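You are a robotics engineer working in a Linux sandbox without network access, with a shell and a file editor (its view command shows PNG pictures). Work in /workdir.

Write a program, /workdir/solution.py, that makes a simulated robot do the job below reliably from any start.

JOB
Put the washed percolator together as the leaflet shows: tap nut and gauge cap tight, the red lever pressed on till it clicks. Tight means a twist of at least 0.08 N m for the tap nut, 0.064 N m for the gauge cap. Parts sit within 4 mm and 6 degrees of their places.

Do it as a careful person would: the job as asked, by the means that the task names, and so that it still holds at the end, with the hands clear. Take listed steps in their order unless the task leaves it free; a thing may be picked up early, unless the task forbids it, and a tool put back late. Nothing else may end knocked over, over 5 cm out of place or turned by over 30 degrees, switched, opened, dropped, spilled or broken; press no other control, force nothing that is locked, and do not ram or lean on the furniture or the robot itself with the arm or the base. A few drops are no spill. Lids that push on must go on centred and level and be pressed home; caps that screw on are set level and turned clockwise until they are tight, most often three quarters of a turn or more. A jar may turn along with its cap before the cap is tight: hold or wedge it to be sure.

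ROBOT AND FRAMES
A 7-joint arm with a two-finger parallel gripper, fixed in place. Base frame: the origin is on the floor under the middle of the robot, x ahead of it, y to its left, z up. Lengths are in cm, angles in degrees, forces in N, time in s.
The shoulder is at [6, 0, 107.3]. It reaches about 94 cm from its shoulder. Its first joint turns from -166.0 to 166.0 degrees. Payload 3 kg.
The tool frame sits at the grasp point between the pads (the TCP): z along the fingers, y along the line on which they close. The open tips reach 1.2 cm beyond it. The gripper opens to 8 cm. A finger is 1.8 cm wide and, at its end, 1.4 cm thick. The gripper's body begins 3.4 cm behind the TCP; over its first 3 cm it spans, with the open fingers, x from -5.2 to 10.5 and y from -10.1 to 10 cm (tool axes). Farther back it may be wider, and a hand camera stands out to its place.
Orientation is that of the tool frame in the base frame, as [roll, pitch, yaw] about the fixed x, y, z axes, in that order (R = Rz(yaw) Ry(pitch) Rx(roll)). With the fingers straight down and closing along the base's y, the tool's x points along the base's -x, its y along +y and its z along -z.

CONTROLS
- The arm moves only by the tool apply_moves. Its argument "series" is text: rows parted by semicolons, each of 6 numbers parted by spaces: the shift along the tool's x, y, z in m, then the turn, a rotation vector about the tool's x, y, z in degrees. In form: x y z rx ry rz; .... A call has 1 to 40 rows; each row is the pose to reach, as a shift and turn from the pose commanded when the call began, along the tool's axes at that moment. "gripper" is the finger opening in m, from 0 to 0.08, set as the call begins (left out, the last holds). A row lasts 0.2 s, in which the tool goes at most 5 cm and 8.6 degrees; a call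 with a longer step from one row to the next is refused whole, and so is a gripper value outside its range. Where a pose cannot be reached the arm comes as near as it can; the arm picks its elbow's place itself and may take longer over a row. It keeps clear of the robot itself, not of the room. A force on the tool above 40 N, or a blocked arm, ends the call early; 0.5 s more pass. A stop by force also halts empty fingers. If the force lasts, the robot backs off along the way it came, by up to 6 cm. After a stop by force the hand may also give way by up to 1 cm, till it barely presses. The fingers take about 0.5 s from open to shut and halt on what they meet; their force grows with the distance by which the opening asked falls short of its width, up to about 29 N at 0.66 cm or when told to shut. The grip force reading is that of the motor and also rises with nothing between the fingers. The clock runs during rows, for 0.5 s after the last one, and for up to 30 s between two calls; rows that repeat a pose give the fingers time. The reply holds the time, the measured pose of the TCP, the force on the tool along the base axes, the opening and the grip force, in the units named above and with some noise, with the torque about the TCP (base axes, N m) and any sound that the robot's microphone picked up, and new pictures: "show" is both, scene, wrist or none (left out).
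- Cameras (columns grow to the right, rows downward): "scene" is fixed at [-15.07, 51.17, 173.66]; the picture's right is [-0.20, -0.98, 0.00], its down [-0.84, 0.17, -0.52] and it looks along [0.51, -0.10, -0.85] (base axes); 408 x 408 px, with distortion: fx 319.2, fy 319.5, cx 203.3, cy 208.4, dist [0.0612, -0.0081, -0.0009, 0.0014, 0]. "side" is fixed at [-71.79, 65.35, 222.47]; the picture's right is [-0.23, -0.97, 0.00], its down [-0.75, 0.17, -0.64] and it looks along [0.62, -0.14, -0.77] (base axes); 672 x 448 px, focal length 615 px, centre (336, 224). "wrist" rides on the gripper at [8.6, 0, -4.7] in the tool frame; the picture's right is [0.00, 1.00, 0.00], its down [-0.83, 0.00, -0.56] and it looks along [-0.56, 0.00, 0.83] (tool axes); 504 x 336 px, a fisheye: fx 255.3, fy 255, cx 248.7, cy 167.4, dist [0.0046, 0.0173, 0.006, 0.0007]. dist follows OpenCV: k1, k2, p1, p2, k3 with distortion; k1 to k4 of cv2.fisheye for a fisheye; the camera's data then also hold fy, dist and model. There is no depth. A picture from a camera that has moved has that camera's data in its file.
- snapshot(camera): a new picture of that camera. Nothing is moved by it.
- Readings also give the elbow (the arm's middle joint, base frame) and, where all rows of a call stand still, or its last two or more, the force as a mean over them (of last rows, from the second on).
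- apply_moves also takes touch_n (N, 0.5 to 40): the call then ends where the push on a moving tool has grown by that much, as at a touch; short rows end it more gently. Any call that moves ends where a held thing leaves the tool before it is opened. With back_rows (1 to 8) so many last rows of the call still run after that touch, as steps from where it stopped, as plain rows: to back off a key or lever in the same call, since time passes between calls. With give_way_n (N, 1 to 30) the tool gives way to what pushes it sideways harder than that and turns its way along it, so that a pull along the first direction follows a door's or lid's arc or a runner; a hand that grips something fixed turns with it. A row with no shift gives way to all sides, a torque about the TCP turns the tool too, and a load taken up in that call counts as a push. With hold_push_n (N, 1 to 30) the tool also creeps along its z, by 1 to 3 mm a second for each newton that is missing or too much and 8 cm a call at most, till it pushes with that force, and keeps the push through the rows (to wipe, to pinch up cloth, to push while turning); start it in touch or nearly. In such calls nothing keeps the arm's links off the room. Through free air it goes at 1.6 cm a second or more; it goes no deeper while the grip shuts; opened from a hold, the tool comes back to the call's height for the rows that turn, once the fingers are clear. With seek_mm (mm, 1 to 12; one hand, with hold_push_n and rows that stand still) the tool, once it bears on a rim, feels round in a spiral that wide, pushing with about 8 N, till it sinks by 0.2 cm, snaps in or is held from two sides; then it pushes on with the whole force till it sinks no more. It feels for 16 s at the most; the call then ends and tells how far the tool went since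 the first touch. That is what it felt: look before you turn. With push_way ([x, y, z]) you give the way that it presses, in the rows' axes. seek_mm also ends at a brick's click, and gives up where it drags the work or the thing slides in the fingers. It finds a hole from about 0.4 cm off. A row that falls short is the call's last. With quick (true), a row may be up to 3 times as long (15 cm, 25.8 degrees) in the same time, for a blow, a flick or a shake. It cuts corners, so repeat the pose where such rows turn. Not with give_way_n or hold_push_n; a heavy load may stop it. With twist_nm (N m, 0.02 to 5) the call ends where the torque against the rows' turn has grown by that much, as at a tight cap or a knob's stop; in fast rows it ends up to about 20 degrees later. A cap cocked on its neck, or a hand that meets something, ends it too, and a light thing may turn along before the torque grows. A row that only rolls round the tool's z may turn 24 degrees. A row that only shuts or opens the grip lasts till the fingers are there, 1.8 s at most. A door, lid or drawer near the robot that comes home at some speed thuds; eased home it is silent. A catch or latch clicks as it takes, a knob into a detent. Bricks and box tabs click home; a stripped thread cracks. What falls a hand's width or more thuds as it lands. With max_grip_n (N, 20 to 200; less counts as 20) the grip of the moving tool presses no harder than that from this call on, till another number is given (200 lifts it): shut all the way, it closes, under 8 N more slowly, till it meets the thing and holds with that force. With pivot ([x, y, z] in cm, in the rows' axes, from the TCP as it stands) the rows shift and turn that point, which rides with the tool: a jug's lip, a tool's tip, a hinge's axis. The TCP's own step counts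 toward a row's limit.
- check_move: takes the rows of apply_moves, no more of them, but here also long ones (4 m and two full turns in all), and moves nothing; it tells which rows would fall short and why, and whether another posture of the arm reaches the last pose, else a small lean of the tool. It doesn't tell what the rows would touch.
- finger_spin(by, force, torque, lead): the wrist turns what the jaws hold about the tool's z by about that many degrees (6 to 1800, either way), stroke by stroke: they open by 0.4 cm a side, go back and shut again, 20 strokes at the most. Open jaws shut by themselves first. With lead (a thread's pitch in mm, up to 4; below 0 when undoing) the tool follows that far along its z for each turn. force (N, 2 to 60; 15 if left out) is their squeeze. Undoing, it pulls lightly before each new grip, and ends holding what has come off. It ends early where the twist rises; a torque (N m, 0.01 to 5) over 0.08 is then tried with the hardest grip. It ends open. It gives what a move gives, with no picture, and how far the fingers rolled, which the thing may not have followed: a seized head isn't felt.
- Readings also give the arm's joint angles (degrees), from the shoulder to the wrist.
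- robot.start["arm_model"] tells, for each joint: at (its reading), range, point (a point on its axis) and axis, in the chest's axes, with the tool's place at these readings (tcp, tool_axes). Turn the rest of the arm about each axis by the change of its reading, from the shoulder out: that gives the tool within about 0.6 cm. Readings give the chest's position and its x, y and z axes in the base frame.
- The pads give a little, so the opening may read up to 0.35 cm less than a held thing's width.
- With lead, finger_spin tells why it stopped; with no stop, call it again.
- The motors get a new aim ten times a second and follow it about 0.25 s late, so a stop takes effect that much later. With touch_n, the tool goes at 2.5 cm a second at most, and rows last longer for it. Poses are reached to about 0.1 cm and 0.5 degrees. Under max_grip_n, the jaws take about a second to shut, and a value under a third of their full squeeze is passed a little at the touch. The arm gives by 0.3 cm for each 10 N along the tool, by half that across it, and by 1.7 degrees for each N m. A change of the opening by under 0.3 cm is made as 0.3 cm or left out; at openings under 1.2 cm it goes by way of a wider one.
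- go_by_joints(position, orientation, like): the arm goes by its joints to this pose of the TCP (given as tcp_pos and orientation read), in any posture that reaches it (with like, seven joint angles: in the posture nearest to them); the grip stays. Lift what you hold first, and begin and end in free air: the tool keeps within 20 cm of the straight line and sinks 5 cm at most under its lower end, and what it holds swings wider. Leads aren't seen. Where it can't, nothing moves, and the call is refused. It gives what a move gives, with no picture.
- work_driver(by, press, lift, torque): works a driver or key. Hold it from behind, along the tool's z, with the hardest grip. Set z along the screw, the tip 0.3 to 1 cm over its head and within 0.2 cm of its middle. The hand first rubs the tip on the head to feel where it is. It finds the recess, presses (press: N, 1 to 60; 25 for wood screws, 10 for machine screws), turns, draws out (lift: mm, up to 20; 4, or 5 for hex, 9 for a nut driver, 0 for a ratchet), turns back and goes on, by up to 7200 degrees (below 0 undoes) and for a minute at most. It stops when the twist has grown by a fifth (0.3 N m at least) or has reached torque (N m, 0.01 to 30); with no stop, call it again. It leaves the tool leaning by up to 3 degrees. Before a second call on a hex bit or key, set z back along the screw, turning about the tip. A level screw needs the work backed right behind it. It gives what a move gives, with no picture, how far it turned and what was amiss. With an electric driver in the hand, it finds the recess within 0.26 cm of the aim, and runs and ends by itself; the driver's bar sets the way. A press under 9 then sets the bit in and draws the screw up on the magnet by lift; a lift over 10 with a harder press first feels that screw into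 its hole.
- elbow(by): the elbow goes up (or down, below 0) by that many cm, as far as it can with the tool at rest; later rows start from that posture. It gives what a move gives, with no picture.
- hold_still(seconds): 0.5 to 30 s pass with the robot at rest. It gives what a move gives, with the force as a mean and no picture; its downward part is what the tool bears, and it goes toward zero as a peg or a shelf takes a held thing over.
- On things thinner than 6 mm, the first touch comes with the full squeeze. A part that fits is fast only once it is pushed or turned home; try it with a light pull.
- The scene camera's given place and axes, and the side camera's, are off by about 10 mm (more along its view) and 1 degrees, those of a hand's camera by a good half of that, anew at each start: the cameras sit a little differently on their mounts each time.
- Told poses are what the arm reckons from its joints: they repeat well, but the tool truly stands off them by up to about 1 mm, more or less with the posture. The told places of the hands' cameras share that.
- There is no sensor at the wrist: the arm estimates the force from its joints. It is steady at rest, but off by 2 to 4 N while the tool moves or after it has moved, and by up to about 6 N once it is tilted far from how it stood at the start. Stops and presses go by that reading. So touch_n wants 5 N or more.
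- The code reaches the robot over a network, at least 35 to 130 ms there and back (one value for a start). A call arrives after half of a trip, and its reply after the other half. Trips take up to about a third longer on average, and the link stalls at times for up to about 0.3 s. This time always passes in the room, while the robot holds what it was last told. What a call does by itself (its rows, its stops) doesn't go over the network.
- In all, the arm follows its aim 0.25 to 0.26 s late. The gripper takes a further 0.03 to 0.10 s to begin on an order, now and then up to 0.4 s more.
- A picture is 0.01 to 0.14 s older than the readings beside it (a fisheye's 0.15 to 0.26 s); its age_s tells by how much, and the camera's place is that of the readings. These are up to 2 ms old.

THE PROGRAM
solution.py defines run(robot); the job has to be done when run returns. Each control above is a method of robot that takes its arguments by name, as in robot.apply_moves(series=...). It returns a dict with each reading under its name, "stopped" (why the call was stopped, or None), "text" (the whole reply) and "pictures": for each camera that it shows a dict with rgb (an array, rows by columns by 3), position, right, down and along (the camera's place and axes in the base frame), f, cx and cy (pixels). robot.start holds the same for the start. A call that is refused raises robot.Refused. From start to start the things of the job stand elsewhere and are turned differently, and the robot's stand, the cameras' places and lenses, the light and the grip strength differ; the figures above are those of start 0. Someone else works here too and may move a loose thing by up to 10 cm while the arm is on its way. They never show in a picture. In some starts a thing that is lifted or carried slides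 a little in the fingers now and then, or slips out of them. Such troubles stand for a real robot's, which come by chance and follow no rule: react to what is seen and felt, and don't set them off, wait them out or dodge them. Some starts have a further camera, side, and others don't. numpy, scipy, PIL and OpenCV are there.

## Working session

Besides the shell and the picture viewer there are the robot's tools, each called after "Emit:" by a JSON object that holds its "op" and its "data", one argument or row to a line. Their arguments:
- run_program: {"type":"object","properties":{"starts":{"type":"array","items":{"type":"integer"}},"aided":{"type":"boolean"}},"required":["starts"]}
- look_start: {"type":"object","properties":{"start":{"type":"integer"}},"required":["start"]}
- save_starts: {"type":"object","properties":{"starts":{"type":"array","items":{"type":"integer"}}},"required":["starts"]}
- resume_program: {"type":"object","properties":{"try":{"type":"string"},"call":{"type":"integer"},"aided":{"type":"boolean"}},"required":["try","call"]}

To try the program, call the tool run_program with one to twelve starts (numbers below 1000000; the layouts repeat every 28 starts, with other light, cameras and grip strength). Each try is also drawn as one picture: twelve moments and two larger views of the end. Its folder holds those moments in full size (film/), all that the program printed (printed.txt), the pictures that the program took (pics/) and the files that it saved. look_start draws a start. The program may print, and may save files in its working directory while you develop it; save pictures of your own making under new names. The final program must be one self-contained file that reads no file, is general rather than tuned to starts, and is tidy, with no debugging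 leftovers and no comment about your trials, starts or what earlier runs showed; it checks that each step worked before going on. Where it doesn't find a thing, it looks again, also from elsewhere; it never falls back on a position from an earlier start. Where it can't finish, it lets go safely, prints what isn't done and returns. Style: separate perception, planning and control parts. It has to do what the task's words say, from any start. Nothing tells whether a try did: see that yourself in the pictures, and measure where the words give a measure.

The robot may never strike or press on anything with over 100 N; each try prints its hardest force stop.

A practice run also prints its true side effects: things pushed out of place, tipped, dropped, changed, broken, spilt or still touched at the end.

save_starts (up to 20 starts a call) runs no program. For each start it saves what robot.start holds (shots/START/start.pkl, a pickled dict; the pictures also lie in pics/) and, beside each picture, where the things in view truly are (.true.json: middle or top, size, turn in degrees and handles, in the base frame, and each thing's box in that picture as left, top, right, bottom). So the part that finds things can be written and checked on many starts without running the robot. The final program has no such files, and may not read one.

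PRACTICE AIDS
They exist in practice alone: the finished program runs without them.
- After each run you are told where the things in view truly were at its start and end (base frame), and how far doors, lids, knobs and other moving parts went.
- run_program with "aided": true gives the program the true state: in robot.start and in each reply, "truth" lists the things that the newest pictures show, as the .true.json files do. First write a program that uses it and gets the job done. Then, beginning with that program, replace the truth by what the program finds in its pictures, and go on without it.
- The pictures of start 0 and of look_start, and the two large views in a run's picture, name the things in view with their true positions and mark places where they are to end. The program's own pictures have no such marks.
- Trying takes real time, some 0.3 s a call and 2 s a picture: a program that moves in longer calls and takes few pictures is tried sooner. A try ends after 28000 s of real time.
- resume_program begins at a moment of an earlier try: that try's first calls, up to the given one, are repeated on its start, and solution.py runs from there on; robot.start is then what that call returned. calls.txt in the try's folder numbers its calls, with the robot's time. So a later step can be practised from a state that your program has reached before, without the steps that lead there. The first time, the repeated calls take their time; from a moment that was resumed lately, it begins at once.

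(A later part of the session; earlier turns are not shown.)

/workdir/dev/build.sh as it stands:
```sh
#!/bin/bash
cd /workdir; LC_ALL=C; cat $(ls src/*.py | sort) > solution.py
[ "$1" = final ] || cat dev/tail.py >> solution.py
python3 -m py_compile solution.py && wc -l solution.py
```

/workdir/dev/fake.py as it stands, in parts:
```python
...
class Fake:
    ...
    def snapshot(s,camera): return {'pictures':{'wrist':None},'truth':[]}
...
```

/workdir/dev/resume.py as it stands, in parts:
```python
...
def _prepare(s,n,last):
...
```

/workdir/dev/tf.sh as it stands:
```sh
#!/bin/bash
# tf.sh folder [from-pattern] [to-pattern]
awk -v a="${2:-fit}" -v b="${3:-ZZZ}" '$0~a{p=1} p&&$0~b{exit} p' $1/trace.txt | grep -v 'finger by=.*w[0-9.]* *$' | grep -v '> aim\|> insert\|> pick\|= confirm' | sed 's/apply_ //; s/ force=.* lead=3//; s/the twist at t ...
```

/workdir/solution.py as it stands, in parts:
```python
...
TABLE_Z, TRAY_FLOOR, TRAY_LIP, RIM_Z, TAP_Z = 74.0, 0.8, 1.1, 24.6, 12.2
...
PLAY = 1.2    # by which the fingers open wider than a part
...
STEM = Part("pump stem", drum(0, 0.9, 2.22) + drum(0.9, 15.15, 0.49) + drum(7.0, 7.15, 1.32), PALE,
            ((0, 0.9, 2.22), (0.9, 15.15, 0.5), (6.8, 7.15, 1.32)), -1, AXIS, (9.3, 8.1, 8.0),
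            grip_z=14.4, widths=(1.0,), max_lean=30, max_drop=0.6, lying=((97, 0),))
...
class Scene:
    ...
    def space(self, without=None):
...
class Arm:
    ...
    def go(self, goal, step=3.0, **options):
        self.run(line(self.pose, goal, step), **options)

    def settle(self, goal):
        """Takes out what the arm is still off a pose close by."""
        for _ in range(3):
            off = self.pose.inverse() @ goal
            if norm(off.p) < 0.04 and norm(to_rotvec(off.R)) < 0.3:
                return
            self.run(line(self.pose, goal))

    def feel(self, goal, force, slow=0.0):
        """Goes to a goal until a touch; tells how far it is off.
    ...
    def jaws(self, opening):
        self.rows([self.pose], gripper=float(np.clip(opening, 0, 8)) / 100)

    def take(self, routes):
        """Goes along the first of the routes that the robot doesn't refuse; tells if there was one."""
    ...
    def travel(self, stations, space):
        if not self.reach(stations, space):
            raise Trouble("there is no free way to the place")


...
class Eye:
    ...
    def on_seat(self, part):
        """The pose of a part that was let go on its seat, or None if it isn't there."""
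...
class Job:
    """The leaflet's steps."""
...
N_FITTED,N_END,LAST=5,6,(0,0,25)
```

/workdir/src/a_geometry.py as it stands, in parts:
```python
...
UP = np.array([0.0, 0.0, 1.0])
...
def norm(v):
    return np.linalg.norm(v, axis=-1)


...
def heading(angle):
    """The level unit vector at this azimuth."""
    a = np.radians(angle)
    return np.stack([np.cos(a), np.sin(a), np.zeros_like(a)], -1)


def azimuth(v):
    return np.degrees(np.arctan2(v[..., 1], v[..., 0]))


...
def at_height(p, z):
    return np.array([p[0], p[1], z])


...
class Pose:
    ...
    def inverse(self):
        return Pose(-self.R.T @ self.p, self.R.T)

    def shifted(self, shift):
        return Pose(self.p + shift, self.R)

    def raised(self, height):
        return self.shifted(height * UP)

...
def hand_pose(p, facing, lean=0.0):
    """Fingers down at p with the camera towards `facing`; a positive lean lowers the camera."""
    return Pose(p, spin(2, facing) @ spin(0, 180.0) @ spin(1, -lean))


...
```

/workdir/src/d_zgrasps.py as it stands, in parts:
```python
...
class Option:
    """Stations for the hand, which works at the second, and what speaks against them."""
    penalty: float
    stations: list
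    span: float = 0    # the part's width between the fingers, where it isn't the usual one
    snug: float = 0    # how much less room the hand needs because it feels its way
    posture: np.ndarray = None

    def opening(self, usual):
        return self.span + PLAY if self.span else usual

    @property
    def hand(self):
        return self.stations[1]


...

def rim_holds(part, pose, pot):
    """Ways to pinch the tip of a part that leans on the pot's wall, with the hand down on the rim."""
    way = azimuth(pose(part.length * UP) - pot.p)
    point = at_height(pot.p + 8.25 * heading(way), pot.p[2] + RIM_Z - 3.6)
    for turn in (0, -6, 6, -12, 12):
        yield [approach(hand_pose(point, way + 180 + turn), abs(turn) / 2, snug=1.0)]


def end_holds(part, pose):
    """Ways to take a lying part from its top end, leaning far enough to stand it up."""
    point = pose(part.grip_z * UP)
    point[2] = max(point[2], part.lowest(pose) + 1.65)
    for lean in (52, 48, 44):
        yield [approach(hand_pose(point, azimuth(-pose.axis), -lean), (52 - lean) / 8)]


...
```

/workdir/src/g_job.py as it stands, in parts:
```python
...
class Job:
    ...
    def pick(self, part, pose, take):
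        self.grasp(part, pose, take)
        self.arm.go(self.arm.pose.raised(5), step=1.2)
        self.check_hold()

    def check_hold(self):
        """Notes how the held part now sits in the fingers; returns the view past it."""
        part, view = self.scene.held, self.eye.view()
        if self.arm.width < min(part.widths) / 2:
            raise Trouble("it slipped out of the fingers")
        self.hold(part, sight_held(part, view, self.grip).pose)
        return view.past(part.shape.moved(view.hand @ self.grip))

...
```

```bash
cd /workdir; cat src/f_eye.py; cat dev/tail.py dev/resume.py; dev/tf.sh runs/028_start28 'fit pump' | head -70
```

```text
# ======================================================================================
# Control: looking
# ======================================================================================


def calibration_poses(pot):
    """Hand poses round the pot, rolled and leant so that the camera's mount shows in the pictures."""
    return [pot @ hand_pose(p, facing, lean) for p, facing, lean in (
        ((7, 0, 37.6), -90, 0), ((7, 0, 37.6), 0, 0), ((7, 0, 37.6), 90, 0), ((15, 0, 31.6), 50, 0),
        ((15, 0, 31.6), -50, 0), ((9.9, -11.2, 32.3), -80, 20), ((4.9, 0, 36), 0, -30))]


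class Eye:
    """Takes the hand camera to where it sees things, and keeps the scene up to date."""

    def __init__(self, robot, arm, scene):
        self.robot, self.arm, self.scene = robot, arm, scene
        self.calibration, self.mount = Calibration(), None

    def view(self):
        picture = self.robot.snapshot(camera="wrist")["pictures"]["wrist"]
        view = View(picture, self.arm.pose, self.arm.width, self.calibration)
        self.mount = view.hand.inverse() @ view.camera
        return view

    def views_from(self, hands, space):
        """Views from those of the hand poses that the arm can get to."""
        views = []
        for hand in hands:
            if self.arm.reach([hand], space):
                views.append(self.view())
        return views

    def survey(self):
        """Finds the pot from high up and calibrates the camera on it."""
        scene, high = self.scene, Space(TABLE_Z + RIM_Z + 4.5)
        self.arm.rows(line(self.arm.pose, above(self.arm.pose, max(high.floor + 12, self.arm.pose.p[2]))))
        for way in (25, -15, 65, 5, 45):
            self.calibration = Calibration()
            views = self.views_from([hand_pose(at_height(SHOULDER + 42 * heading(way), 122), way + 180)], high)
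            rough = views and find_pot(views[0], scene.with_parts(POT_FITTINGS))
            if rough:
                views += self.views_from(calibration_poses(rough), Space(rough.p[2] + RIM_Z + 2.5))
                self.calibration, pot, quality = calibrate(views, scene.with_parts(POT), rough)
                if len(views) >= 6 and quality > SURE + 0.05 * (not scene.pot):
                    self.mount = views[0].hand.inverse() @ views[0].told @ self.calibration.correction
                    return scene.move_pot(pot)
        raise Trouble("the percolator was not found")

    def look(self, target, distance, lean=0, turns=(40, -40), bare=False):
        """Views of a target from the robot's side of it, turned by these angles."""
        space, screen, views = self.scene.space(), self.scene.assembly(), []
        for turn in turns:
            options = viewpoints(self.mount, target, distance, azimuth(SHOULDER - target) + turn, lean, screen)
            option = cheapest(options, space, self.arm.width, self.arm.q, room=1.5)
            views += self.views_from(option.stations if option else [], space)
        return views if bare else [view.past(screen) for view in views]

    def overview(self, side, turns=(35, -35)):
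        """Views of the table on one side of the pot, and its middle and reach."""
        middle, reach, distance = SIDES[side]
        centre = self.scene.pot(np.array(middle) + UP)
        return self.look(centre, distance, -15 if side == LEFT else 0, turns), centre, reach

    def take_stock(self):
        """Notes where the parts are, the wide ones first, so that the arm can keep clear of them."""
        for side in (LEFT, RIGHT):
            views, centre, reach = self.overview(side)
            for part in sorted(PARTS, key=lambda part: -part.radius):
                if part.side == side:
                    found = search(part, views, self.scene.open_spots(part, centre, reach, 0.4))
                    if found and found[0].quality > SURE:
                        self.scene.poses[part] = found[0].pose
        for part in PARTS:
            if part not in self.scene.poses:
                self.locate(part)
        tube = self.scene.poses[TUBE]
        if tube.tilt < 10:
            self.scene.fixtures.append((*tube.p[:2], 0, HOLDER_RADIUS, tube.p[2] + HOLDER_HEIGHT))

    def guesses(self, part):
        """Where a loose part may be: where it was, else wherever new views suggest."""
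        scene = self.scene
        if part in scene.poses:
            scene.last_seen[part] = scene.poses[part].p
            yield scene.poses[part]
            del scene.poses[part]
        for turns, side in product(((35, -35), (0, 90, -90)), (None, part.side, FRONT, -part.side)):
            if side is not None:
                views, centre, reach = self.overview(side, turns)
            elif part in scene.last_seen:
                centre, reach = at_height(scene.last_seen[part], scene.table + 1), 16
                views = self.look(centre, part.distance + 12, turns=turns)
            else:
                continue
            found = search(part, views, self.scene.open_spots(part, centre, reach, 0.4))
            while found and found[0].quality > LIKELY:
                best = found[0].pose
                self.scene.poses[part] = best
                yield best
                del self.scene.poses[part]
                found = [s for s in found if level_distance(s.pose(part.middle), best(part.middle)) > 2]

    def locate(self, part):
        """The pose of a loose part, from close by."""
        for guess in self.guesses(part):
            middle = guess(part.middle)
            views = self.look(middle, part.distance)
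            if len(views) < 2:
                views += self.look(middle, part.distance, turns=(0, 90, -90))
            found = search(part, views, grid(at_height(middle, self.scene.table), 1.6, 0.2, (0, TRAY_FLOOR)))
            if found and found[0].quality > SURE:
                pose = found[0].pose
                if part is CAP and pose.tilt > 45:
                    pose = self.open_end_down(part, pose)
                self.scene.poses[part] = pose = squared(part, pose)
                return pose
        raise Trouble(f"the {part.name} was not found")

    def open_end_down(self, part, pose):
        """The pose of a lying part whose ends look alike from above, with its foot at the open one."""
        hollow = []
        for z, way in ((0, -pose.axis), (part.length, pose.axis)):
            end = pose(z * UP)
            views = self.look(end, part.distance, 20, [azimuth(way) - azimuth(SHOULDER - end)])
            hollow.append(hollowness(part, pose, z, views[0]) if views else 0.15)
        return pose if hollow[0] > hollow[1] else pose @ Pose(part.length * UP, spin(1, 180))

    def confirm(self, part, pose):
        """The part's pose as the camera sees it from here, just before it is taken."""
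        view = self.view().past(self.scene.assembly())
        seen = refine(part.shape, pose, [view], (0.15, 0.15, 0.02, 0.01, 0.01, 0.01), Pose(pose.p))
        if agreement(part.shape, seen, [view], part.tint, 0.25) < LIKELY - 0.1:
            raise Trouble(f"the {part.name} is no longer where it was")
        return seen

    def on_seat(self, part):
        """The pose of a part that was let go on its seat, or None if it isn't there."""
        scene, (entry, _, home) = self.scene, part.heights
        for again in (False, True):
            seat = Pose(scene.seat(part, home), scene.pot.R)
            views = self.look(seat(part.length * UP), part.distance, bare=True)
            if not views:
                raise Trouble("there is no view of its seat")
            pot = follow_pot(scene.pot, [view.past(part.shape.moved(seat)) for view in views])
            scene.move_pot(pot or scene.pot)
            seat, screen = Pose(scene.seat(part, home), seat.R), scene.assembly()
            found = search_seat(part, [view.past(screen) for view in views], seat, min(entry - home + 1, 9))
            if found.quality > (CLEAR if part.wide else LIKELY):
                scene.poses[part] = found.pose
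                return found.pose
            if pot or again:
                break
            self.survey()
        scene.poses.pop(part, None)
        scene.last_seen.setdefault(part, seat.p)
        return None




# ---------------------------------------------------------------- dev tracing
import json, pickle, re, time as _time, traceback
_LOG=[]; _T=open('trace.txt','w'); _depth=[0]; _S={}
def _w(*a): _T.write(' '*_depth[0]+' '.join(str(x) for x in a)+'\n'); _T.flush()
def _f(v,n=2): return '['+' '.join(f'{x:.{n}f}' for x in v)+']'
def _pp(P,rel=True):
    pot=_S['job'].scene.pot if rel else None
    Q=pot.inverse()@P if pot is not None else P
    return _f(Q.p)+' t%.1f y%.0f'%(Q.tilt,azimuth(Q.R[:,0]) if Q.tilt<45 else azimuth(Q.axis))
def _gp(G): return _f(G.p)+' lean %.1f side %.1f'%(np.degrees(np.arctan2(G.axis[0],-G.axis[2])),np.degrees(np.arcsin(G.axis[1])))
class _Proxy:
    def __init__(s,r): s.r=r; s.Refused=r.Refused; s.start=r.start; s.n=0; s.truth={}; _LOG.append(('start',{},r.start))
    def __getattr__(s,name):
        def call(**k):
            s.n+=1
            try: rep=getattr(s.r,name)(**k)
            except s.Refused as e: _LOG.append((name,k,e.args)); _w('#%d'%s.n,name,'REFUSED',e); raise
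            _LOG.append((name,k,rep))
            for t in (rep.get('truth') or []) if name=='snapshot' else []:
                o=s.truth.get(t['name']); s.truth[t['name']]=t
                if o and norm(np.array(o['centre'])-t['centre'])>0.9 and t['name']!=_S.get('last'): _w('MOVED',t['name'],o['centre'],t['centre'],'#%d'%s.n)
            if name!='snapshot':
                o={a:b for a,b in k.items() if a not in('series','position','orientation','like')}
                snd=[l for l in rep['text'].split('\n') if re.search('sound|heard|click|thud|crack|microph',l)]
                if name=='finger_spin' and rep['stopped']: snd=[l for l in rep['text'].split('\n') if 'roll' in l][:1]+snd
                if o or rep['stopped'] or snd or name!='apply_moves':
                    pot=_S['job'].scene.pot; p=np.array(rep['tcp_pos']); p=pot.inverse()(p) if pot is not None else p
                    _w('#%d %.0fs'%(s.n,rep['time']),name[:6],*[f'{a}={b:.3g}' for a,b in o.items() if np.isscalar(b)],_f(p),'F',_f(rep['contact_force'],0),'w%.2f'%rep['grip_width'],('TOUCH' if 'changed by as much' in (rep['stopped'] or '') else (rep['stopped'] or '')[:70]),*snd)
            return rep
        return call
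def _wrap(owner,name,show=None,head=None):
    f=owner[name] if isinstance(owner,dict) else getattr(owner,name)
    def g(*a,**k):
        if head and name not in('attempt','secure'): _w('>',name,head(*a),'#%d'%_S['robot'].n)
        if head: _depth[0]+=1
        try: r=f(*a,**k)
        except Trouble as e: _w('!!',name,e); raise
        finally:
            if head: _depth[0]-=1
        if show: _w('=',name,show(r,*a))
        return r
    if isinstance(owner,dict): owner[name]=g
    else: setattr(owner,name,g)
_G=globals()
def _th(part,P):
    t=_S['robot'].truth.get(part.name)
    return '' if not t else ' dz%.2f t%d/%.0f'%(part.lowest(P)-t['foot_top_z'][0],t['tilt'],P.tilt)
def _tr(part):
    t=_S['robot'].truth.get(part.name)
    return '' if not t else ' truth %s z%.1f t%d'%(_f(_S['job'].scene.pot.inverse()(np.array(t['centre']))[:2],1),t['foot_top_z'][0]-74,t['tilt'])
_wrap(_G,'calibrate',lambda r,*a:'%d views q%.2f %s'%(len(a[0]),r[2],_pp(r[1],False)))
_wrap(_G,'search',lambda r,p,v,*a:'%s %dv '%(p.name,len(v))+('q%.2f %s'%(r[0].quality,_pp(r[0].pose)) if r else 'none')+_tr(p))
_wrap(_G,'search_seat',lambda r,p,v,*a:'%s %dv q%.2f %s'%(p.name,len(v),r.quality,_pp(r.pose))+_tr(p))
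_wrap(_G,'sight_held',lambda r,p,v,g:'q%.2f %s was %s'%(r.quality,_gp(r.pose),_gp(g))+_th(p,v.hand@r.pose))
_wrap(_G,'follow_pot',lambda r,*a:_pp(r) if r else 'none')
_wrap(_G,'seat_shift',lambda r,*a:_f(r))
_wrap(_G,'hollowness',lambda r,*a:'%.2f'%r)
_wrap(_G,'tray_spots',lambda r,*a:len(r))
_wrap(_G,'plan_transfer',lambda r,*a:'none' if not r else ' '.join('%.1f %s'%(o.penalty,_pp(o.hand)) for o in r))
_wrap(Eye,'confirm',lambda r,s,p,P:_f(r.p-P.p))
for _n in ('fit','attempt','retake','secure','pick','rearrange','insert','screw','press','recover','aim'):
    if hasattr(Job,_n): _wrap(Job,_n,head=lambda s,p=None,*a:getattr(p,'name',''))
def _keep(r,*a):
    json.dump({'cal':[r[0].correction.p.tolist(),r[0].correction.R.tolist()],'gains':[float(g) for g in r[0].gains],'pot':[r[1].p.tolist(),r[1].R.tolist()]},open('state.json','w')); return ''
_wrap(_G,'calibrate',_keep)
_SM=[]
_view=Eye.view
def _v(s):
    v=_view(s); v.n=_S['robot'].n; return v
Eye.view=_v
def _P(P): return [P.p.round(3).tolist(),to_rotvec(P.R).round(3).tolist()]
def _sample(name,get):
    f=_G[name]
    def g(part,views,*a):
        r=f(part,views,*a); s=get(r); t=_S['robot'].truth.get(part.name) or {}
        if s: _SM.append(dict(kind=name,part=part.name,ns=[v.n for v in (views if isinstance(views,list) else [views])],pose=_P(s.pose),q=round(float(s.quality),3),was=_P(a[0]) if isinstance(a[0],Pose) else None,pot=_P(_S['job'].scene.pot),fitted={p.name:_P(_S['job'].scene.poses[p]) for p in _S['job'].scene.fitted} if name!='search' else {},truth=[t.get(k) for k in('centre','foot_top_z','tilt')]))
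        return r
    _G[name]=g
_sample('search',lambda r:r and r[0]); _sample('search_seat',lambda r:r); _sample('sight_held',lambda r:r)
_hold=Job.hold
def _h(s,p,g):
    if p: _S['last']=p.name
    _hold(s,p,g)
Job.hold=_h
_init=Job.__init__
def _i(s,r): _S['job']=s; _init(s,r)
Job.__init__=_i
_run=run
def run(robot):
    _S['robot']=_Proxy(robot); t0=_time.process_time()
    try: _run(_S['robot'])
    except Exception: _w(traceback.format_exc()); print('CRASH',traceback.format_exc()[-300:])
    finally:
        if getattr(robot,'replay',None) is not True: json.dump(_SM,open('samples.json','w'),separators=(',',':'))
        _w('cpu %.0f'%(_time.process_time()-t0))
        if getattr(robot,'replay',None) is not True: json.dump([(n,{},{k:v for k,v in r.items() if k not in('truth','text','elbow','chest axes','chest position','arm_model','pictures')}|{'text':'heard: snap'*('snap' in r.get('text',''))} if isinstance(r,dict) else r) for n,_,r in _LOG],open('log.json','w'),separators=(',',':'),default=lambda o:None if getattr(o,'ndim',0)==3 else o.tolist() if hasattr(o,'tolist') else str(o))

# ---------------------------------------------------------------- dev: go on from a resumed state
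def _prepare(s,n,last):
    sc=s.scene; s.arm.jaws(3); allp=PARTS; sc.pot=Pose()
    for p in allp[:n]: sc.poses[p]=Pose(sc.seat(p,p.heights[2]),sc.pot.R); sc.fitted.append(p)
    s.eye.survey()
    _G['PARTS']=tuple(allp[n+1:])
    if TUBE not in sc.poses and TUBE not in PARTS: sc.poses[TUBE]=Pose([0,0,0])
    try: s.eye.take_stock()
    finally: _G['PARTS']=allp
    if TUBE is allp[n]: del sc.poses[TUBE]
    sc.last_seen[allp[n]]=sc.pot(np.array(last,float))
def _asm(s):
    _prepare(s,N_FITTED,LAST)
    for p in PARTS[N_FITTED:N_END]: s.fit(p)
Job.assemble=_asm
> fit pump stem #26
= follow_pot [-0.00 -0.04 -0.00] t0.0 y0
= search_seat pump stem 2v q0.73 [0.43 -0.60 9.44] t42.1 y120 truth [-1.8 3.9] z7.4 t42
= plan_transfer none
> rearrange pump stem #30
= tray_spots 8
= plan_transfer 0.7 [-3.42 7.51 21.00] t180.0 y-139 1.0 [17.32 -35.85 15.39] t137.9 y-44
#35 916s g=0.022 [15.37 -31.74 25.57] F [1 -1 0] w2.20 
#41 928s t=8 [-3.48 7.40 22.61] F [-1 -1 -0] w2.20 TOUCH
!! pick the fingers met something on the way to it
!! rearrange the fingers met something on the way to it
!! attempt the fingers met something on the way to it
> recover  #42
= follow_pot [-0.00 -0.00 -0.00] t0.0 y-0
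= search_seat pump stem 2v q0.75 [0.54 -0.51 9.30] t41.9 y110 truth [-1.8 4.0] z7.3 t42
= plan_transfer none
> rearrange pump stem #47
= tray_spots 8
= plan_transfer 2.7 [-3.39 7.52 21.00] t180.0 y-129 0.9 [18.16 -35.85 15.48] t138.1 y-74
#52 957s g=0.022 [15.47 -31.75 25.65] F [2 -1 -0] w2.20 
#58 968s t=8 [-3.40 7.43 22.58] F [-2 0 0] w2.20 TOUCH
!! pick the fingers met something on the way to it
!! rearrange the fingers met something on the way to it
!! attempt the fingers met something on the way to it
> recover  #59
= follow_pot [-0.01 0.03 -0.00] t0.0 y0
= search_seat pump stem 2v q0.76 [0.56 -0.51 9.32] t42.0 y110 truth [-1.8 4.0] z7.3 t42
= plan_transfer none
> rearrange pump stem #64
= tray_spots 8
= plan_transfer 4.7 [-3.40 7.52 21.00] t180.0 y-124 0.9 [18.15 -35.85 15.47] t138.0 y-74
#69 996s g=0.022 [15.37 -31.77 25.63] F [1 -2 -0] w2.20 
#73 1006s t=8 [-3.31 7.37 22.23] F [-2 -1 0] w2.20 TOUCH
!! pick the fingers met something on the way to it
!! rearrange the fingers met something on the way to it
!! attempt the fingers met something on the way to it
> recover  #74
= follow_pot [0.00 -0.01 -0.00] t0.0 y-0
= search_seat pump stem 2v q0.73 [0.58 -0.51 9.36] t41.8 y115 truth [-1.8 4.0] z7.3 t42
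= plan_transfer none
> rearrange pump stem #79
= tray_spots 8
= plan_transfer 6.7 [-3.42 7.51 21.00] t180.0 y-117 0.9 [18.20 -35.90 15.45] t138.2 y-73
#84 1036s g=0.022 [15.43 -31.77 25.58] F [1 -2 -0] w2.20 
#90 1047s t=8 [-3.55 7.33 22.60] F [-3 -1 -0] w2.17 TOUCH
!! pick the fingers met something on the way to it
!! rearrange the fingers met something on the way to it
!! attempt the fingers met something on the way to it
> recover  #91
= follow_pot [-0.01 0.01 -0.00] t0.0 y0
= search_seat pump stem 2v q0.74 [0.61 -0.52 9.38] t43.0 y110 truth [-1.8 4.0] z7.3 t42
= plan_transfer none
> rearrange pump stem #96
= tray_spots 8
= plan_transfer 8.7 [-3.50 7.47 21.00] t180.0 y-111 1.0 [17.51 -36.01 15.42] t137.0 y-43
#101 1076s g=0.022 [15.40 -31.77 25.65] F [-0 -1 0] w2.20 
#107 1087s t=8 [-3.51 7.35 22.59] F [-2 -1 1] w2.20 TOUCH
!! pick the fingers met something on the way to it
!! rearrange the fingers met something on the way to it
!! attempt the fingers met something on the way to it
> recover  #108
= follow_pot [0.03 -0.04 -0.00] t0.0 y-0
= search_seat pump stem 2v q0.74 [0.59 -0.49 9.32] t41.9 y114 truth [-1.8 4.0] z7.3 t42
= plan_transfer none
> rearrange pump stem #113
= tray_spots 8
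= plan_transfer 10.7 [-3.44 7.50 21.00] t180.0 y-107 1.0 [17.66 -36.13 15.47] t138.1 y-43
#118 1116s g=0.022 [15.41 -31.80 25.60] F [1 -1 -2] w2.20 
#124 1127s t=8 [-3.42 7.41 22.30] F [-3 0 -1] w2.20 TOUCH
!! pick the fingers met something on the way to it
```

```bash
cd /workdir; tail -n 60 runs/027_start28/trace.txt | cut -c1-160; cat runs/027_start28/printed.txt | head -40; ls dev; cat dev/rp.py | head -60
```

```text
#1 811s apply_ gripper=0.03 [47.45 40.55 109.28] F [-0 -1 0] w3.00 
= calibrate 8 views q0.73 [51.07 40.26 74.03] t0.0 y-135
= calibrate 
= search percolator lid 2v q0.83 [3.12 -31.00 0.72] t0.4 y135 truth [3.2 -31.1] z0.8 t0
= search spreader plate 2v q0.93 [13.94 36.09 0.74] t0.3 y135 truth [13.9 36.1] z0.8 t0
= search filter basket 2v q0.70 [-1.16 25.05 0.73] t0.5 y135 truth [-1.2 25.0] z0.8 t0
= follow_pot [0.00 -0.04 -0.00] t0.0 y0
= search_seat pump stem 2v q0.74 [0.39 -0.60 9.35] t42.1 y110 truth [-1.8 3.9] z7.4 t42
#31 909s apply_ gripper=0.019 [2.32 -2.70 35.28] F [1 -1 -0] w1.90 
#37 918s apply_ touch_n=6 [-3.11 6.89 21.04] F [0 0 0] w1.90 TOUCH
#41 922s apply_ gripper=0 [-3.14 6.80 21.20] F [1 -1 -1] w0.00 
#43 923s apply_ gripper=0.019 [-3.15 6.79 21.20] F [1 -1 -1] w1.90 
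#46 927s apply_ gripper=0 [-3.31 7.31 21.19] F [1 -1 -2] w0.00 
#48 928s apply_ gripper=0.019 [-3.31 7.31 21.20] F [1 -1 -2] w1.90 
#53 933s apply_ gripper=0 [-3.53 7.69 21.06] F [-5 1 0] w0.00 
#55 934s apply_ gripper=0.019 [-3.38 7.51 21.07] F [-8 -3 0] w1.80 
#60 940s apply_ gripper=0 [-3.66 7.85 21.30] F [-11 -1 -4] w0.00 
#62 942s apply_ gripper=0.019 [-3.46 7.66 21.29] F [-9 -4 -0] w1.80 
#68 951s apply_ touch_n=6 [-3.13 6.84 21.20] F [-1 -1 1] w1.90 TOUCH
#74 956s apply_ gripper=0 [-3.13 6.80 21.39] F [-0 -1 -0] w0.00 
#76 957s apply_ gripper=0.019 [-3.13 6.80 21.39] F [0 -1 -0] w1.90 
#80 962s apply_ gripper=0 [-3.36 7.29 21.38] F [-1 -2 -1] w0.00 
#82 963s apply_ gripper=0.019 [-3.36 7.29 21.38] F [-1 -2 -1] w1.90 
#87 968s apply_ gripper=0 [-3.48 7.56 21.36] F [-2 -1 -0] w0.00 
#89 969s apply_ gripper=0.019 [-3.48 7.56 21.36] F [-2 -1 -0] w1.90 
#91 972s apply_ gripper=0 [-3.63 7.80 21.37] F [-2 0 -0] w0.00 
#93 973s apply_ gripper=0.019 [-3.62 7.77 21.37] F [-3 0 -0] w1.90 
cpu 77
top [-3.94051968  8.59262016 20.58023625]
down 0 r 7.56 z 21.04 w 1.90 [0.5, 0.2, 0.1] [48.0, 37.3, 86.3] [55.1, 38.7, 89.0] 42
shut r 7.49 z 21.20 w 0.00 [0.6, -0.8, -1.1] [48.0, 37.3, 86.3] [54.9, 38.8, 88.8] 44
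shut r 8.02 z 21.19 w 0.00 [1.0, -1.4, -1.8] [48.0, 37.3, 86.3] [54.5, 39.1, 88.5] 50
shut r 8.46 z 21.06 w 0.00 [-4.8, 1.1, 0.2] [48.0, 37.3, 86.3] [54.6, 39.1, 88.5] 50
shut r 8.66 z 21.30 w 0.00 [-10.7, -1.4, -4.1] [48.2, 37.0, 86.3] [54.8, 39.0, 88.5] 50
down 7 r 7.52 z 21.20 w 1.90 [-0.9, -1.3, 1.2] [48.3, 36.8, 86.3] [54.8, 38.8, 88.5] 50
shut r 7.49 z 21.39 w 0.00 [-0.1, -1.3, -0.1] [48.3, 36.8, 86.3] [54.8, 38.8, 88.5] 50
shut r 8.03 z 21.38 w 0.00 [-0.7, -1.7, -1.4] [48.3, 36.8, 86.3] [54.8, 38.8, 88.5] 50
shut r 8.32 z 21.36 w 0.00 [-1.7, -0.9, -0.4] [48.3, 36.8, 86.3] [54.8, 38.8, 88.5] 50
shut r 8.60 z 21.37 w 0.00 [-1.7, 0.0, -0.5] [48.3, 36.8, 86.3] [54.8, 38.8, 88.5] 50
The percolator is put together.
bi.sh
build.sh
cal.pkl
cam0.py
circ.py
collect.py
data.py
fake.py
h0.npy
inject.py
kin.py
kin0.py
kin1.py
l1.py
l2.py
l3.py
l4.py
l5.py
l6.py
l7.py
lib0.py
mk_collect.py
mont.py
mount.py
old
p1.py
p10.py
p2.py
p3.py
p4.py
p5.py
p6.py
p7.py
p8.py
p9.py
parts.pkl
q1.py
resume.py
rp.py
summ.py
t1.py
t2.py
t3.py
t4.py
t5.py
t6.py
t7.py
t8.py
t9.py
tail.py
tf.sh
truth.py
v0.py
w0.py
# replay of a try's log: rp(folder, upto) runs the present code against the logged replies
exec(open('/workdir/dev/v0.py').read())
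import json
from PIL import Image
class Done(BaseException): pass
import functools
@functools.lru_cache(64)
def load(folder):
    L=json.load(open(folder+'/log.json'))
    return L
def snaps(folder): return [n for n,x in enumerate(load(folder)) if x[0]=='snapshot']
def pic(folder,L,n):
    n=sorted(int(os.path.basename(x)[:3]) for x in glob.glob(folder+'/pics/*wrist.png'))[1:][snaps(folder).index(n)]
    p=json.load(open('%s/pics/%03d_wrist.json'%(folder,n))); p['rgb']=np.array(Image.open('%s/pics/%03d_wrist.png'%(folder,n)).convert('RGB')); return p
class Replay:
    replay=True
    class Refused(Exception): pass
    def __init__(s,folder,upto=1e9): s.f=folder; s.L=load(folder); s.start=s.L[0][2]; s.n=0; s.upto=upto
    def __getattr__(s,name):
        def call(**k):
            s.n+=1
            if s.n>=len(s.L) or s.n>s.upto or s.L[s.n][0]!=name: print('replay ends at',s.n,name); raise Done()
            r=s.L[s.n][2]
            if not isinstance(r,dict): raise s.Refused(r)
            r=dict(r)
            if name=='snapshot': r['pictures']={'wrist':pic(s.f,s.L,s.n)}
            return r
        return call
def hand_at(L,n):
    while 'tcp_pos' not in L[n][2]: n-=1
    r=L[n][2]; return Pose(r['tcp_pos'],Rotation.from_euler('xyz',r['orientation'],degrees=True).as_matrix()),r['grip_width']
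def vw(folder,L,n,cal): return View(pic(folder,L,n),*hand_at(L,n),cal)
def state(folder):
    S=json.load(open(folder+'/state.json')); P=lambda x:Pose(*x)
    return Calibration(P(S['cal']),tuple(S['gains'])),P(S['pot'])

TOLD=Pose([8.6,0,-4.7],spin(2,90)@spin(0,-34.0))
def vj(folder,n,w,cal=None):
    cal=cal or state(folder)[0]; p=pic(folder,None,n)
    told=Pose(p['position'],Rotation.from_matrix(np.array([p[k] for k in('right','down','along')]).T).as_matrix())
    return View(p,told@TOLD.inverse(),w,cal)
def replay(folder,upto):
    global job
    os.makedirs('/tmp/rp',exist_ok=True); R=Replay(os.path.abspath(folder),upto); job=Job(R)
    try:
        job.eye.survey(); job.eye.take_stock()
        for part in PARTS: job.fit(part)
    except (Done,Trouble) as e: pass
    return job
def quick(folder,n):
    """scene at call n from the samples, without replay"""
    L=load(folder); cal,pot=state(folder); R=Replay(folder); R.start=[x[2] for x in L[:n+1] if 'orientation' in x[2]][-1]; R.n=n; job=Job(R); job.eye.calibration=cal; sc=job.scene; sc.pot=pot
    job.eye.mount=TOLD@cal.correction
    for s in samples(folder):
        if s['ns'][-1]<=n and (s['q']>.5 or s['kind']=='sight_held'):
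            sc.pot=PP(s['pot']); p=BY[s['part']]
            if s['kind']=='sight_held': sc.poses.pop(p,None); job.hold(p,PP(s['pose']))
            else:
                sc.poses[p]=PP(s['pose']); job.hold(None,None)
                if s['kind']=='search_seat' and p not in sc.fitted: sc.fitted.append(p)
```

```bash
cd /workdir; cat > dev/probe_rim.py <<'EOF'

def _asm(s):
    _prepare(s,N_FITTED,LAST)
    sc,arm=s.scene,s.arm
    pose=s.eye.on_seat(STEM); pot=sc.pot
    top=pose(STEM.length*UP); way=azimuth(top-pot.p)
    print('top',pot.inverse()(top),pose.tilt)
    def H(r,z): return hand_pose(at_height(pot.p+r*heading(way),pot.p[2]+z),way+180,LEAN)
    def rep(tag):
        r=s.robot.snapshot(camera='wrist'); t={x['name']:x for x in r['truth']}.get('pump stem',{})
        p=pot.inverse()(arm.pose.p)
        print(tag,'r %.2f z %.2f w %.2f'%(norm(p[:2]),p[2],arm.width),t.get('centre'),t.get('tilt'),arm.stopped[:30])
    arm.jaws(1.6)
    arm.travel([H(7.9,27),H(7.9,22)],sc.space(without=STEM))
    arm.go(H(7.9,22.5),step=1); arm.settle(H(7.9,22.5)); rep('pre')
    arm.feel(H(8.2,20.6),6); rep('down')
    z=pot.inverse()(arm.pose.p)[2]
    arm.feel(H(8.5,z+0.02),6); rep('out')
    arm.jaws(0); rep('shut')
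    for k in range(4):
        arm.go(arm.pose.shifted(-0.8*heading(way)).raised(0.8),step=0.4); rep('lift')
    for k in range(3):
        arm.go(arm.pose.shifted(-1.5*heading(way)).raised(3),step=1); rep('lift')
Job.assemble=_asm
EOF
dev/build.sh; cat dev/resume.py dev/probe_rim.py >> solution.py; echo 'N_FITTED,N_END,LAST,LEAN=5,6,(0,0,25),4' >> solution.py; python3 -c "
import numpy as np
exec(open('/workdir/src/a_geometry.py').read())
h=hand_pose([8,0,0],180,4); print(h.axis,h.R[:,0])"
```

```text
1848 solution.py
[ 6.97564737e-02  1.13623658e-16 -9.97564050e-01] [-9.97564050e-01  1.30709066e-16 -6.97564737e-02]
```

Emit:
{"op": "resume_program", "data": {
  "try": "025_start28",
  "call": 305,
  "aided": true
}}

```text
start 28: the program ran to its end; ended at 934 s after 57 calls; force stops 0; side effects: pc stem is still touched; picture: runs/029_start28/film.png
truly, at the start (base frame, cm): percolator middle [48.0, 37.4, 86.3], turned -45.0 degrees; tap plunger middle [5.5, 53.4, 77.2], turned -120.0 degrees; sight tube middle [55.0, 12.6, 83.1], turned -44.0 degrees; pump stem middle [88.4, 32.8, 81.6], turned 115.0 degrees; filter basket middle [69.5, 23.3, 77.3], turned -44.0 degrees; spreader plate middle [66.6, 4.9, 75.8], turned -44.0 degrees; percolator lid middle [26.9, 60.1, 77.4], turned -40.0 degrees; tap nut middle [12.2, 52.9, 75.7], turned -81.0 degrees; tap lever middle [20.3, 47.2, 75.8], turned 4.0 degrees; gauge cap middle [23.3, 44.1, 76.3], turned -27.0 degrees; teal parts tray middle [68.0, 13.9, 75.9], turned -44.0 degrees
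truly, at the end (base frame, cm): percolator middle [48.0, 37.3, 86.3], turned -45.0 degrees; sight tube middle [51.0, 26.8, 91.9], turned 4.0 degrees; pump stem middle [48.0, 41.2, 101.0], turned 97.0 degrees; filter basket middle [69.5, 23.3, 77.3], turned -44.0 degrees; spreader plate middle [66.6, 4.9, 75.8], turned -44.0 degrees; percolator lid middle [26.9, 60.1, 77.4], turned -40.0 degrees; tap nut middle [38.6, 28.0, 86.1], turned 3.0 degrees; tap lever middle [38.6, 28.0, 89.4], turned -45.0 degrees; gauge cap middle [51.0, 26.8, 99.2], turned -55.0 degrees
top [-3.92854616  8.57558772 20.60632423] 42.00658492560782
pre r 7.85 z 22.51 w 1.60 [55.1, 38.8, 89.0] 42 
down r 8.20 z 21.10 w 1.60 [55.0, 38.6, 89.0] 42 stopped in row 12: the force o
out r 8.29 z 21.12 w 1.55 [55.0, 38.6, 89.0] 42 
shut r 8.33 z 21.12 w 0.90 [55.0, 38.6, 89.0] 42 
lift r 7.63 z 21.92 w 0.90 [54.3, 38.8, 89.8] 42 
lift r 6.84 z 22.74 w 0.90 [53.6, 39.1, 90.6] 42 
lift r 6.05 z 23.49 w 0.90 [52.9, 39.4, 91.4] 42 
lift r 5.25 z 24.29 w 0.90 [52.1, 39.7, 92.2] 42 
lift r 3.73 z 27.26 w 0.90 [50.7, 40.2, 95.1] 42 
lift r 2.27 z 30.29 w 0.90 [49.3, 40.7, 98.1] 42 
lift r 0.69 z 33.29 w 0.90 [48.0, 41.2, 101.0] 41 
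The percolator is put together.
```

```bash
cd /workdir; python3 - <<'EOF'
import re
p='src/d_zgrasps.py'; s=open(p).read()
s=s.replace('''    snug: float = 0    # how much less room the hand needs because it feels its way
''','''    snug: float = 0    # by how much the fingers open less, and the hand needs less room, in a tight place
''')
s=s.replace('''        return self.span + PLAY if self.span else usual
''','''        return (self.span + PLAY if self.span else usual) - self.snug
''')
old=s[s.index('def rim_holds'):s.index('def end_holds')]
new='''def rim_holds(part, pose, pot):
    """Ways to pinch the tip of a part that leans on the pot's wall, with the hand down on the rim."""
    way = azimuth(pose(part.length * UP) - pot.p)
    for turn in (0, -5, 5, -10, 10):
        stations = [hand_pose(pot.p + radius * heading(way) + (RIM_Z + z) * UP, way + 180 + turn, 4)
                    for radius, z in ((7.9, -2.1), (8.3, -3.5), (6.8, 1.5))]
        yield [Option(abs(turn) / 2, stations, snug=0.6)]


'''
s=s.replace(old,new)
open(p,'w').write(s)
p='src/g_job.py'; s=open(p).read()
s=s.replace('''        self.arm.go(self.arm.pose.raised(5), step=1.2)
        self.check_hold()''','''        self.arm.go(self.arm.pose.shifted(take.stations[2].p - take.hand.p), step=1.2)
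        self.check_hold()''')
open(p,'w').write(s)
EOF
dev/build.sh; cat dev/resume.py >> solution.py; echo 'N_FITTED,N_END,LAST=5,6,(0,0,25)' >> solution.py
```

```text
1849 solution.py
```

Emit:
{"op": "resume_program", "data": {
  "try": "025_start28",
  "call": 305,
  "aided": true
}}

```text
start 28: the program ran to its end; ended at 995 s after 81 calls; force stops 0; side effects: none; picture: runs/030_start28/film.png
truly, at the start (base frame, cm): percolator middle [48.0, 37.4, 86.3], turned -45.0 degrees; tap plunger middle [5.5, 53.4, 77.2], turned -120.0 degrees; sight tube middle [55.0, 12.6, 83.1], turned -44.0 degrees; pump stem middle [88.4, 32.8, 81.6], turned 115.0 degrees; filter basket middle [69.5, 23.3, 77.3], turned -44.0 degrees; spreader plate middle [66.6, 4.9, 75.8], turned -44.0 degrees; percolator lid middle [26.9, 60.1, 77.4], turned -40.0 degrees; tap nut middle [12.2, 52.9, 75.7], turned -81.0 degrees; tap lever middle [20.3, 47.2, 75.8], turned 4.0 degrees; gauge cap middle [23.3, 44.1, 76.3], turned -27.0 degrees; teal parts tray middle [68.0, 13.9, 75.9], turned -44.0 degrees
truly, at the end (base frame, cm): percolator middle [48.0, 37.3, 86.3], turned -45.0 degrees; sight tube middle [51.0, 26.8, 91.9], turned 4.0 degrees; pump stem middle [51.1, 40.3, 89.6], turned -101.0 degrees; filter basket middle [69.5, 23.3, 77.3], turned -44.0 degrees; spreader plate middle [66.6, 4.9, 75.8], turned -44.0 degrees; percolator lid middle [26.9, 60.1, 77.4], turned -40.0 degrees; tap nut middle [38.6, 28.0, 86.1], turned 3.0 degrees; tap lever middle [38.6, 28.0, 89.4], turned -45.0 degrees; gauge cap middle [51.0, 26.8, 99.2], turned -55.0 degrees; blue parts tray middle [23.8, 56.5, 74.5], turned -40.0 degrees
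The percolator is put together.
```

```bash
cd /workdir; dev/tf.sh runs/030_start28 'fit pump'
```

```text
> fit pump stem #26
= follow_pot [0.00 -0.03 -0.00] t0.0 y-0
= search_seat pump stem 2v q0.74 [0.41 -0.60 9.37] t42.4 y110 truth [-1.9 3.9] z7.4 t42
= plan_transfer none
> rearrange pump stem #30
= tray_spots 8
= plan_transfer 1.1 [-3.47 7.54 21.10] t176.0 y115 1.0 [17.58 -36.09 15.54] t133.6 y-44
#35 888s g=0.016 [15.44 -31.73 25.58] F [1 -2 -1] w1.60 
#41 900s t=8 [-3.45 7.54 21.10] F [-0 -0 0] w1.60 
#42 900s g=0 [-3.44 7.54 21.10] F [-0 -1 0] w0.90 
= sight_held q0.55 [9.69 -0.14 11.29] lean -45.6 side 0.4 was [9.87 0.00 11.06] lean -46.5 side 0.0 dz0.60 t41/41
#47 918s t=8 [17.54 -36.10 15.81] F [4 -0 4] w0.90 
#48 920s g=0.021 [17.54 -36.10 15.83] F [3 -0 -2] w2.10 
= search pump stem 2v q0.20 [26.80 -38.59 3.32] t103.8 y178 truth [21.2 -39.5] z0.8 t0
= search pump stem 2v q0.60 [21.10 -39.52 0.84] t0.2 y135 truth [21.2 -39.5] z0.8 t0
= search pump stem 2v q0.63 [21.09 -39.50 0.74] t0.2 y135 truth [21.2 -39.5] z0.8 t0
= plan_transfer 0.2 [21.10 -39.46 15.14] t179.8 y-95 0.5 [0.00 0.00 22.50] t180.0 y-140
#62 958s g=0.022 [24.64 -39.76 20.54] F [1 -1 -1] w2.10 
#65 965s t=8 [21.13 -39.49 15.12] F [0 -1 -0] w2.10 
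#66 966s g=0 [21.13 -39.49 15.12] F [0 -1 -0] w0.95 
= sight_held q0.68 [-0.06 -0.03 14.34] lean 0.2 side 0.1 was [-0.00 -0.00 14.38] lean -0.0 side 0.0 dz0.07 t0/0
= sight_held q0.71 [-0.01 -0.05 14.38] lean 0.1 side 0.2 was [-0.06 -0.03 14.34] lean 0.2 side 0.1 dz-0.00 t0/0
#75 984s t=8 [-0.03 0.08 22.47] F [1 -0 -0] w0.95 
#76 985s g=0.0215 [-0.04 0.07 22.45] F [0 -1 0] w2.15 
= follow_pot [-0.01 0.02 -0.00] t0.0 y0
= search_seat pump stem 2v q0.75 [-0.03 0.18 8.04] t0.3 y-0 truth [-0.1 0.0] z8.0 t0
cpu 38
```

Emit:
{"op": "resume_program", "data": {
  "try": "025_start26",
  "call": 271,
  "aided": true
}}

```text
start 26: the program ran to its end; ended at 966 s after 89 calls; force stops 0; side effects: none; picture: runs/031_start26/film.png
truly, at the start (base frame, cm): percolator middle [48.0, 44.5, 86.3], turned -45.0 degrees; tap plunger middle [16.4, 54.4, 77.2], turned 142.0 degrees; sight tube middle [54.6, 21.2, 83.1], turned -48.0 degrees; pump stem middle [81.7, 35.0, 81.6], turned -48.0 degrees; filter basket middle [69.8, 30.9, 77.3], turned -48.0 degrees; spreader plate middle [65.6, 12.7, 75.8], turned -48.0 degrees; percolator lid middle [29.6, 68.8, 77.4], turned -48.0 degrees; tap nut middle [19.1, 58.3, 75.7], turned -47.0 degrees; tap lever middle [18.8, 46.9, 75.0], turned 150.0 degrees; gauge cap middle [24.2, 50.9, 76.3], turned -48.0 degrees
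truly, at the end (base frame, cm): percolator middle [48.0, 44.3, 86.3], turned -45.0 degrees; tap plunger middle [38.7, 35.0, 85.8], turned 173.0 degrees; sight tube middle [51.0, 33.9, 91.9], turned -18.0 degrees; pump stem middle [51.2, 47.3, 89.6], turned 174.0 degrees; filter basket middle [69.8, 30.9, 77.3], turned -48.0 degrees; spreader plate middle [65.6, 12.7, 75.8], turned -48.0 degrees; percolator lid middle [29.6, 68.8, 77.4], turned -48.0 degrees; tap nut middle [38.7, 35.0, 86.1], turned 20.0 degrees; tap lever middle [38.7, 35.0, 89.4], turned -45.0 degrees; gauge cap middle [51.1, 33.8, 99.2], turned -32.0 degrees
pump stem: the pump stem is no longer where it was
pump stem: a part slipped out of the fingers
The percolator is put together.
```

```bash
cd /workdir; dev/tf.sh runs/031_start26 'fit pump'
```

```text
> fit pump stem #26
= follow_pot [0.01 -0.01 0.00] t0.0 y-0
= search_seat pump stem 2v q0.63 [-0.46 -0.09 8.71] t35.8 y-100 truth [-1.4 -4.4] z7.3 t38
= plan_transfer none
> rearrange pump stem #30
= tray_spots 8
= plan_transfer 1.4 [-2.31 -7.97 21.10] t176.0 y-106 0.3 [13.72 -37.93 15.58] t140.2 y-43
#35 850s g=0.016 [15.37 -31.76 26.58] F [-1 0 -0] w1.60 
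!! confirm the pump stem is no longer where it was
!! pick the pump stem is no longer where it was
!! rearrange the pump stem is no longer where it was
!! attempt the pump stem is no longer where it was
> recover  #37
= follow_pot [-0.01 0.04 0.00] t0.0 y-0
= search_seat pump stem 2v q0.64 [-0.10 0.12 9.22] t38.7 y-105 truth [-1.4 -4.5] z7.3 t38
= plan_transfer none
> rearrange pump stem #42
= tray_spots 8
= plan_transfer 3.4 [-2.42 -7.94 21.10] t176.0 y-107 0.5 [14.00 -24.50 15.31] t137.3 y16
#47 882s g=0.016 [15.30 -31.77 26.58] F [0 1 -2] w1.60 
#53 894s t=8 [-2.40 -7.85 21.27] F [2 -2 3] w1.58 
#54 895s g=0 [-2.38 -7.90 21.23] F [1 -2 2] w0.92 
= sight_held q0.45 [9.12 -0.03 11.41] lean -43.0 side 0.2 was [9.08 0.00 11.42] lean -42.9 side 0.0 dz0.51 t39/39
#58 904s go_by_ [18.47 -22.45 44.10] F [-1 -2 -1] w0.92 
#59 907s [13.93 -24.63 19.31] F [-2 -2 -1] w0.00 stopped in row 12: the held thing left the tool; the commanded pose is
!! rearrange a part slipped out of the fingers
!! attempt a part slipped out of the fingers
> recover  #59
= search pump stem 2v q0.73 [15.02 -24.29 0.80] t0.5 y135 truth [15.1 -24.4] z0.8 t0
= search pump stem 2v q0.73 [15.03 -24.31 0.77] t0.2 y135 truth [15.1 -24.4] z0.8 t0
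= plan_transfer 0.2 [15.05 -24.36 15.16] t179.8 y109 0.4 [0.00 0.00 22.50] t180.0 y-120
#69 930s g=0.022 [18.57 -25.58 21.44] F [-0 1 -0] w2.20 
#75 940s t=8 [15.01 -24.33 15.16] F [-1 1 0] w2.20 
#76 941s g=0 [15.02 -24.33 15.17] F [-1 1 0] w0.96 
= sight_held q0.69 [-0.07 0.00 14.36] lean 0.3 side 0.1 was [-0.08 0.00 14.39] lean 0.3 side 0.0 dz0.08 t0/0
= sight_held q0.69 [-0.07 0.02 14.27] lean 0.3 side 0.1 was [-0.07 0.00 14.36] lean 0.3 side 0.1 dz0.20 t0/0
#83 957s t=8 [-0.05 0.07 22.40] F [-0 0 -1] w0.96 
#84 958s g=0.0216 [-0.05 0.07 22.39] F [-0 0 0] w2.16 
= follow_pot [0.02 0.02 0.00] t0.0 y0
= search_seat pump stem 2v q0.68 [-0.09 0.14 8.01] t0.3 y-0 truth [-0.1 0.1] z8.0 t0
cpu 101
```

```bash
cd /workdir; grep -H MOVED runs/0[12]*/trace.txt | sed 's/runs\///; s/\/trace.txt: */ /' | cut -c1-130 | awk '{print}' | tail -70
```

```text
021_start10 MOVED filter basket [75.8, 36.5, 77.3] [77.8, 34.3, 77.3] #319
021_start2 MOVED percolator [49.5, 39.3, 86.3] [50.5, 39.0, 86.3] #245
021_start2 MOVED tap plunger [40.4, 29.8, 85.8] [42.3, 28.7, 85.8] #245
021_start2 MOVED sight tube [52.7, 28.9, 91.9] [54.7, 29.0, 91.9] #245
021_start2 MOVED tap nut [40.4, 29.8, 86.1] [42.2, 28.7, 86.1] #245
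021_start2 MOVED tap lever [40.4, 29.8, 89.4] [42.3, 28.7, 89.4] #245
022_start17 MOVED gauge cap [18.2, 47.1, 76.3] [13.9, 52.2, 76.4] #451
022_start17 MOVED gauge cap [13.9, 52.2, 76.4] [13.0, 53.2, 76.3] #453
022_start2 MOVED spreader plate [73.7, 7.3, 75.8] [77.2, 11.7, 75.8] #529
023_start12 MOVED tap lever [11.7, 56.8, 75.8] [18.1, 51.6, 75.7] #119
023_start17 MOVED tap nut [9.4, 54.3, 75.7] [14.7, 52.6, 75.7] #56
023_start2 MOVED tap nut [18.8, 55.9, 75.7] [26.9, 50.4, 75.7] #41
023_start23 MOVED tap lever [7.8, 54.7, 75.8] [17.2, 50.8, 75.7] #63
025_start31 MOVED gauge cap [41.2, 24.7, 76.3] [43.5, 29.2, 76.4] #213
025_start47 MOVED gauge cap [58.5, 22.0, 76.3] [60.5, 29.7, 76.3] #49
029_start28 MOVED pump stem [55.0, 38.6, 89.0] [54.3, 38.8, 89.8] #45
029_start28 MOVED pump stem [54.3, 38.8, 89.8] [53.6, 39.1, 90.6] #47
029_start28 MOVED pump stem [53.6, 39.1, 90.6] [52.9, 39.4, 91.4] #49
029_start28 MOVED pump stem [52.9, 39.4, 91.4] [52.1, 39.7, 92.2] #51
029_start28 MOVED pump stem [52.1, 39.7, 92.2] [50.7, 40.2, 95.1] #53
029_start28 MOVED pump stem [50.7, 40.2, 95.1] [49.3, 40.7, 98.1] #55
029_start28 MOVED pump stem [49.3, 40.7, 98.1] [48.0, 41.2, 101.0] #57
```

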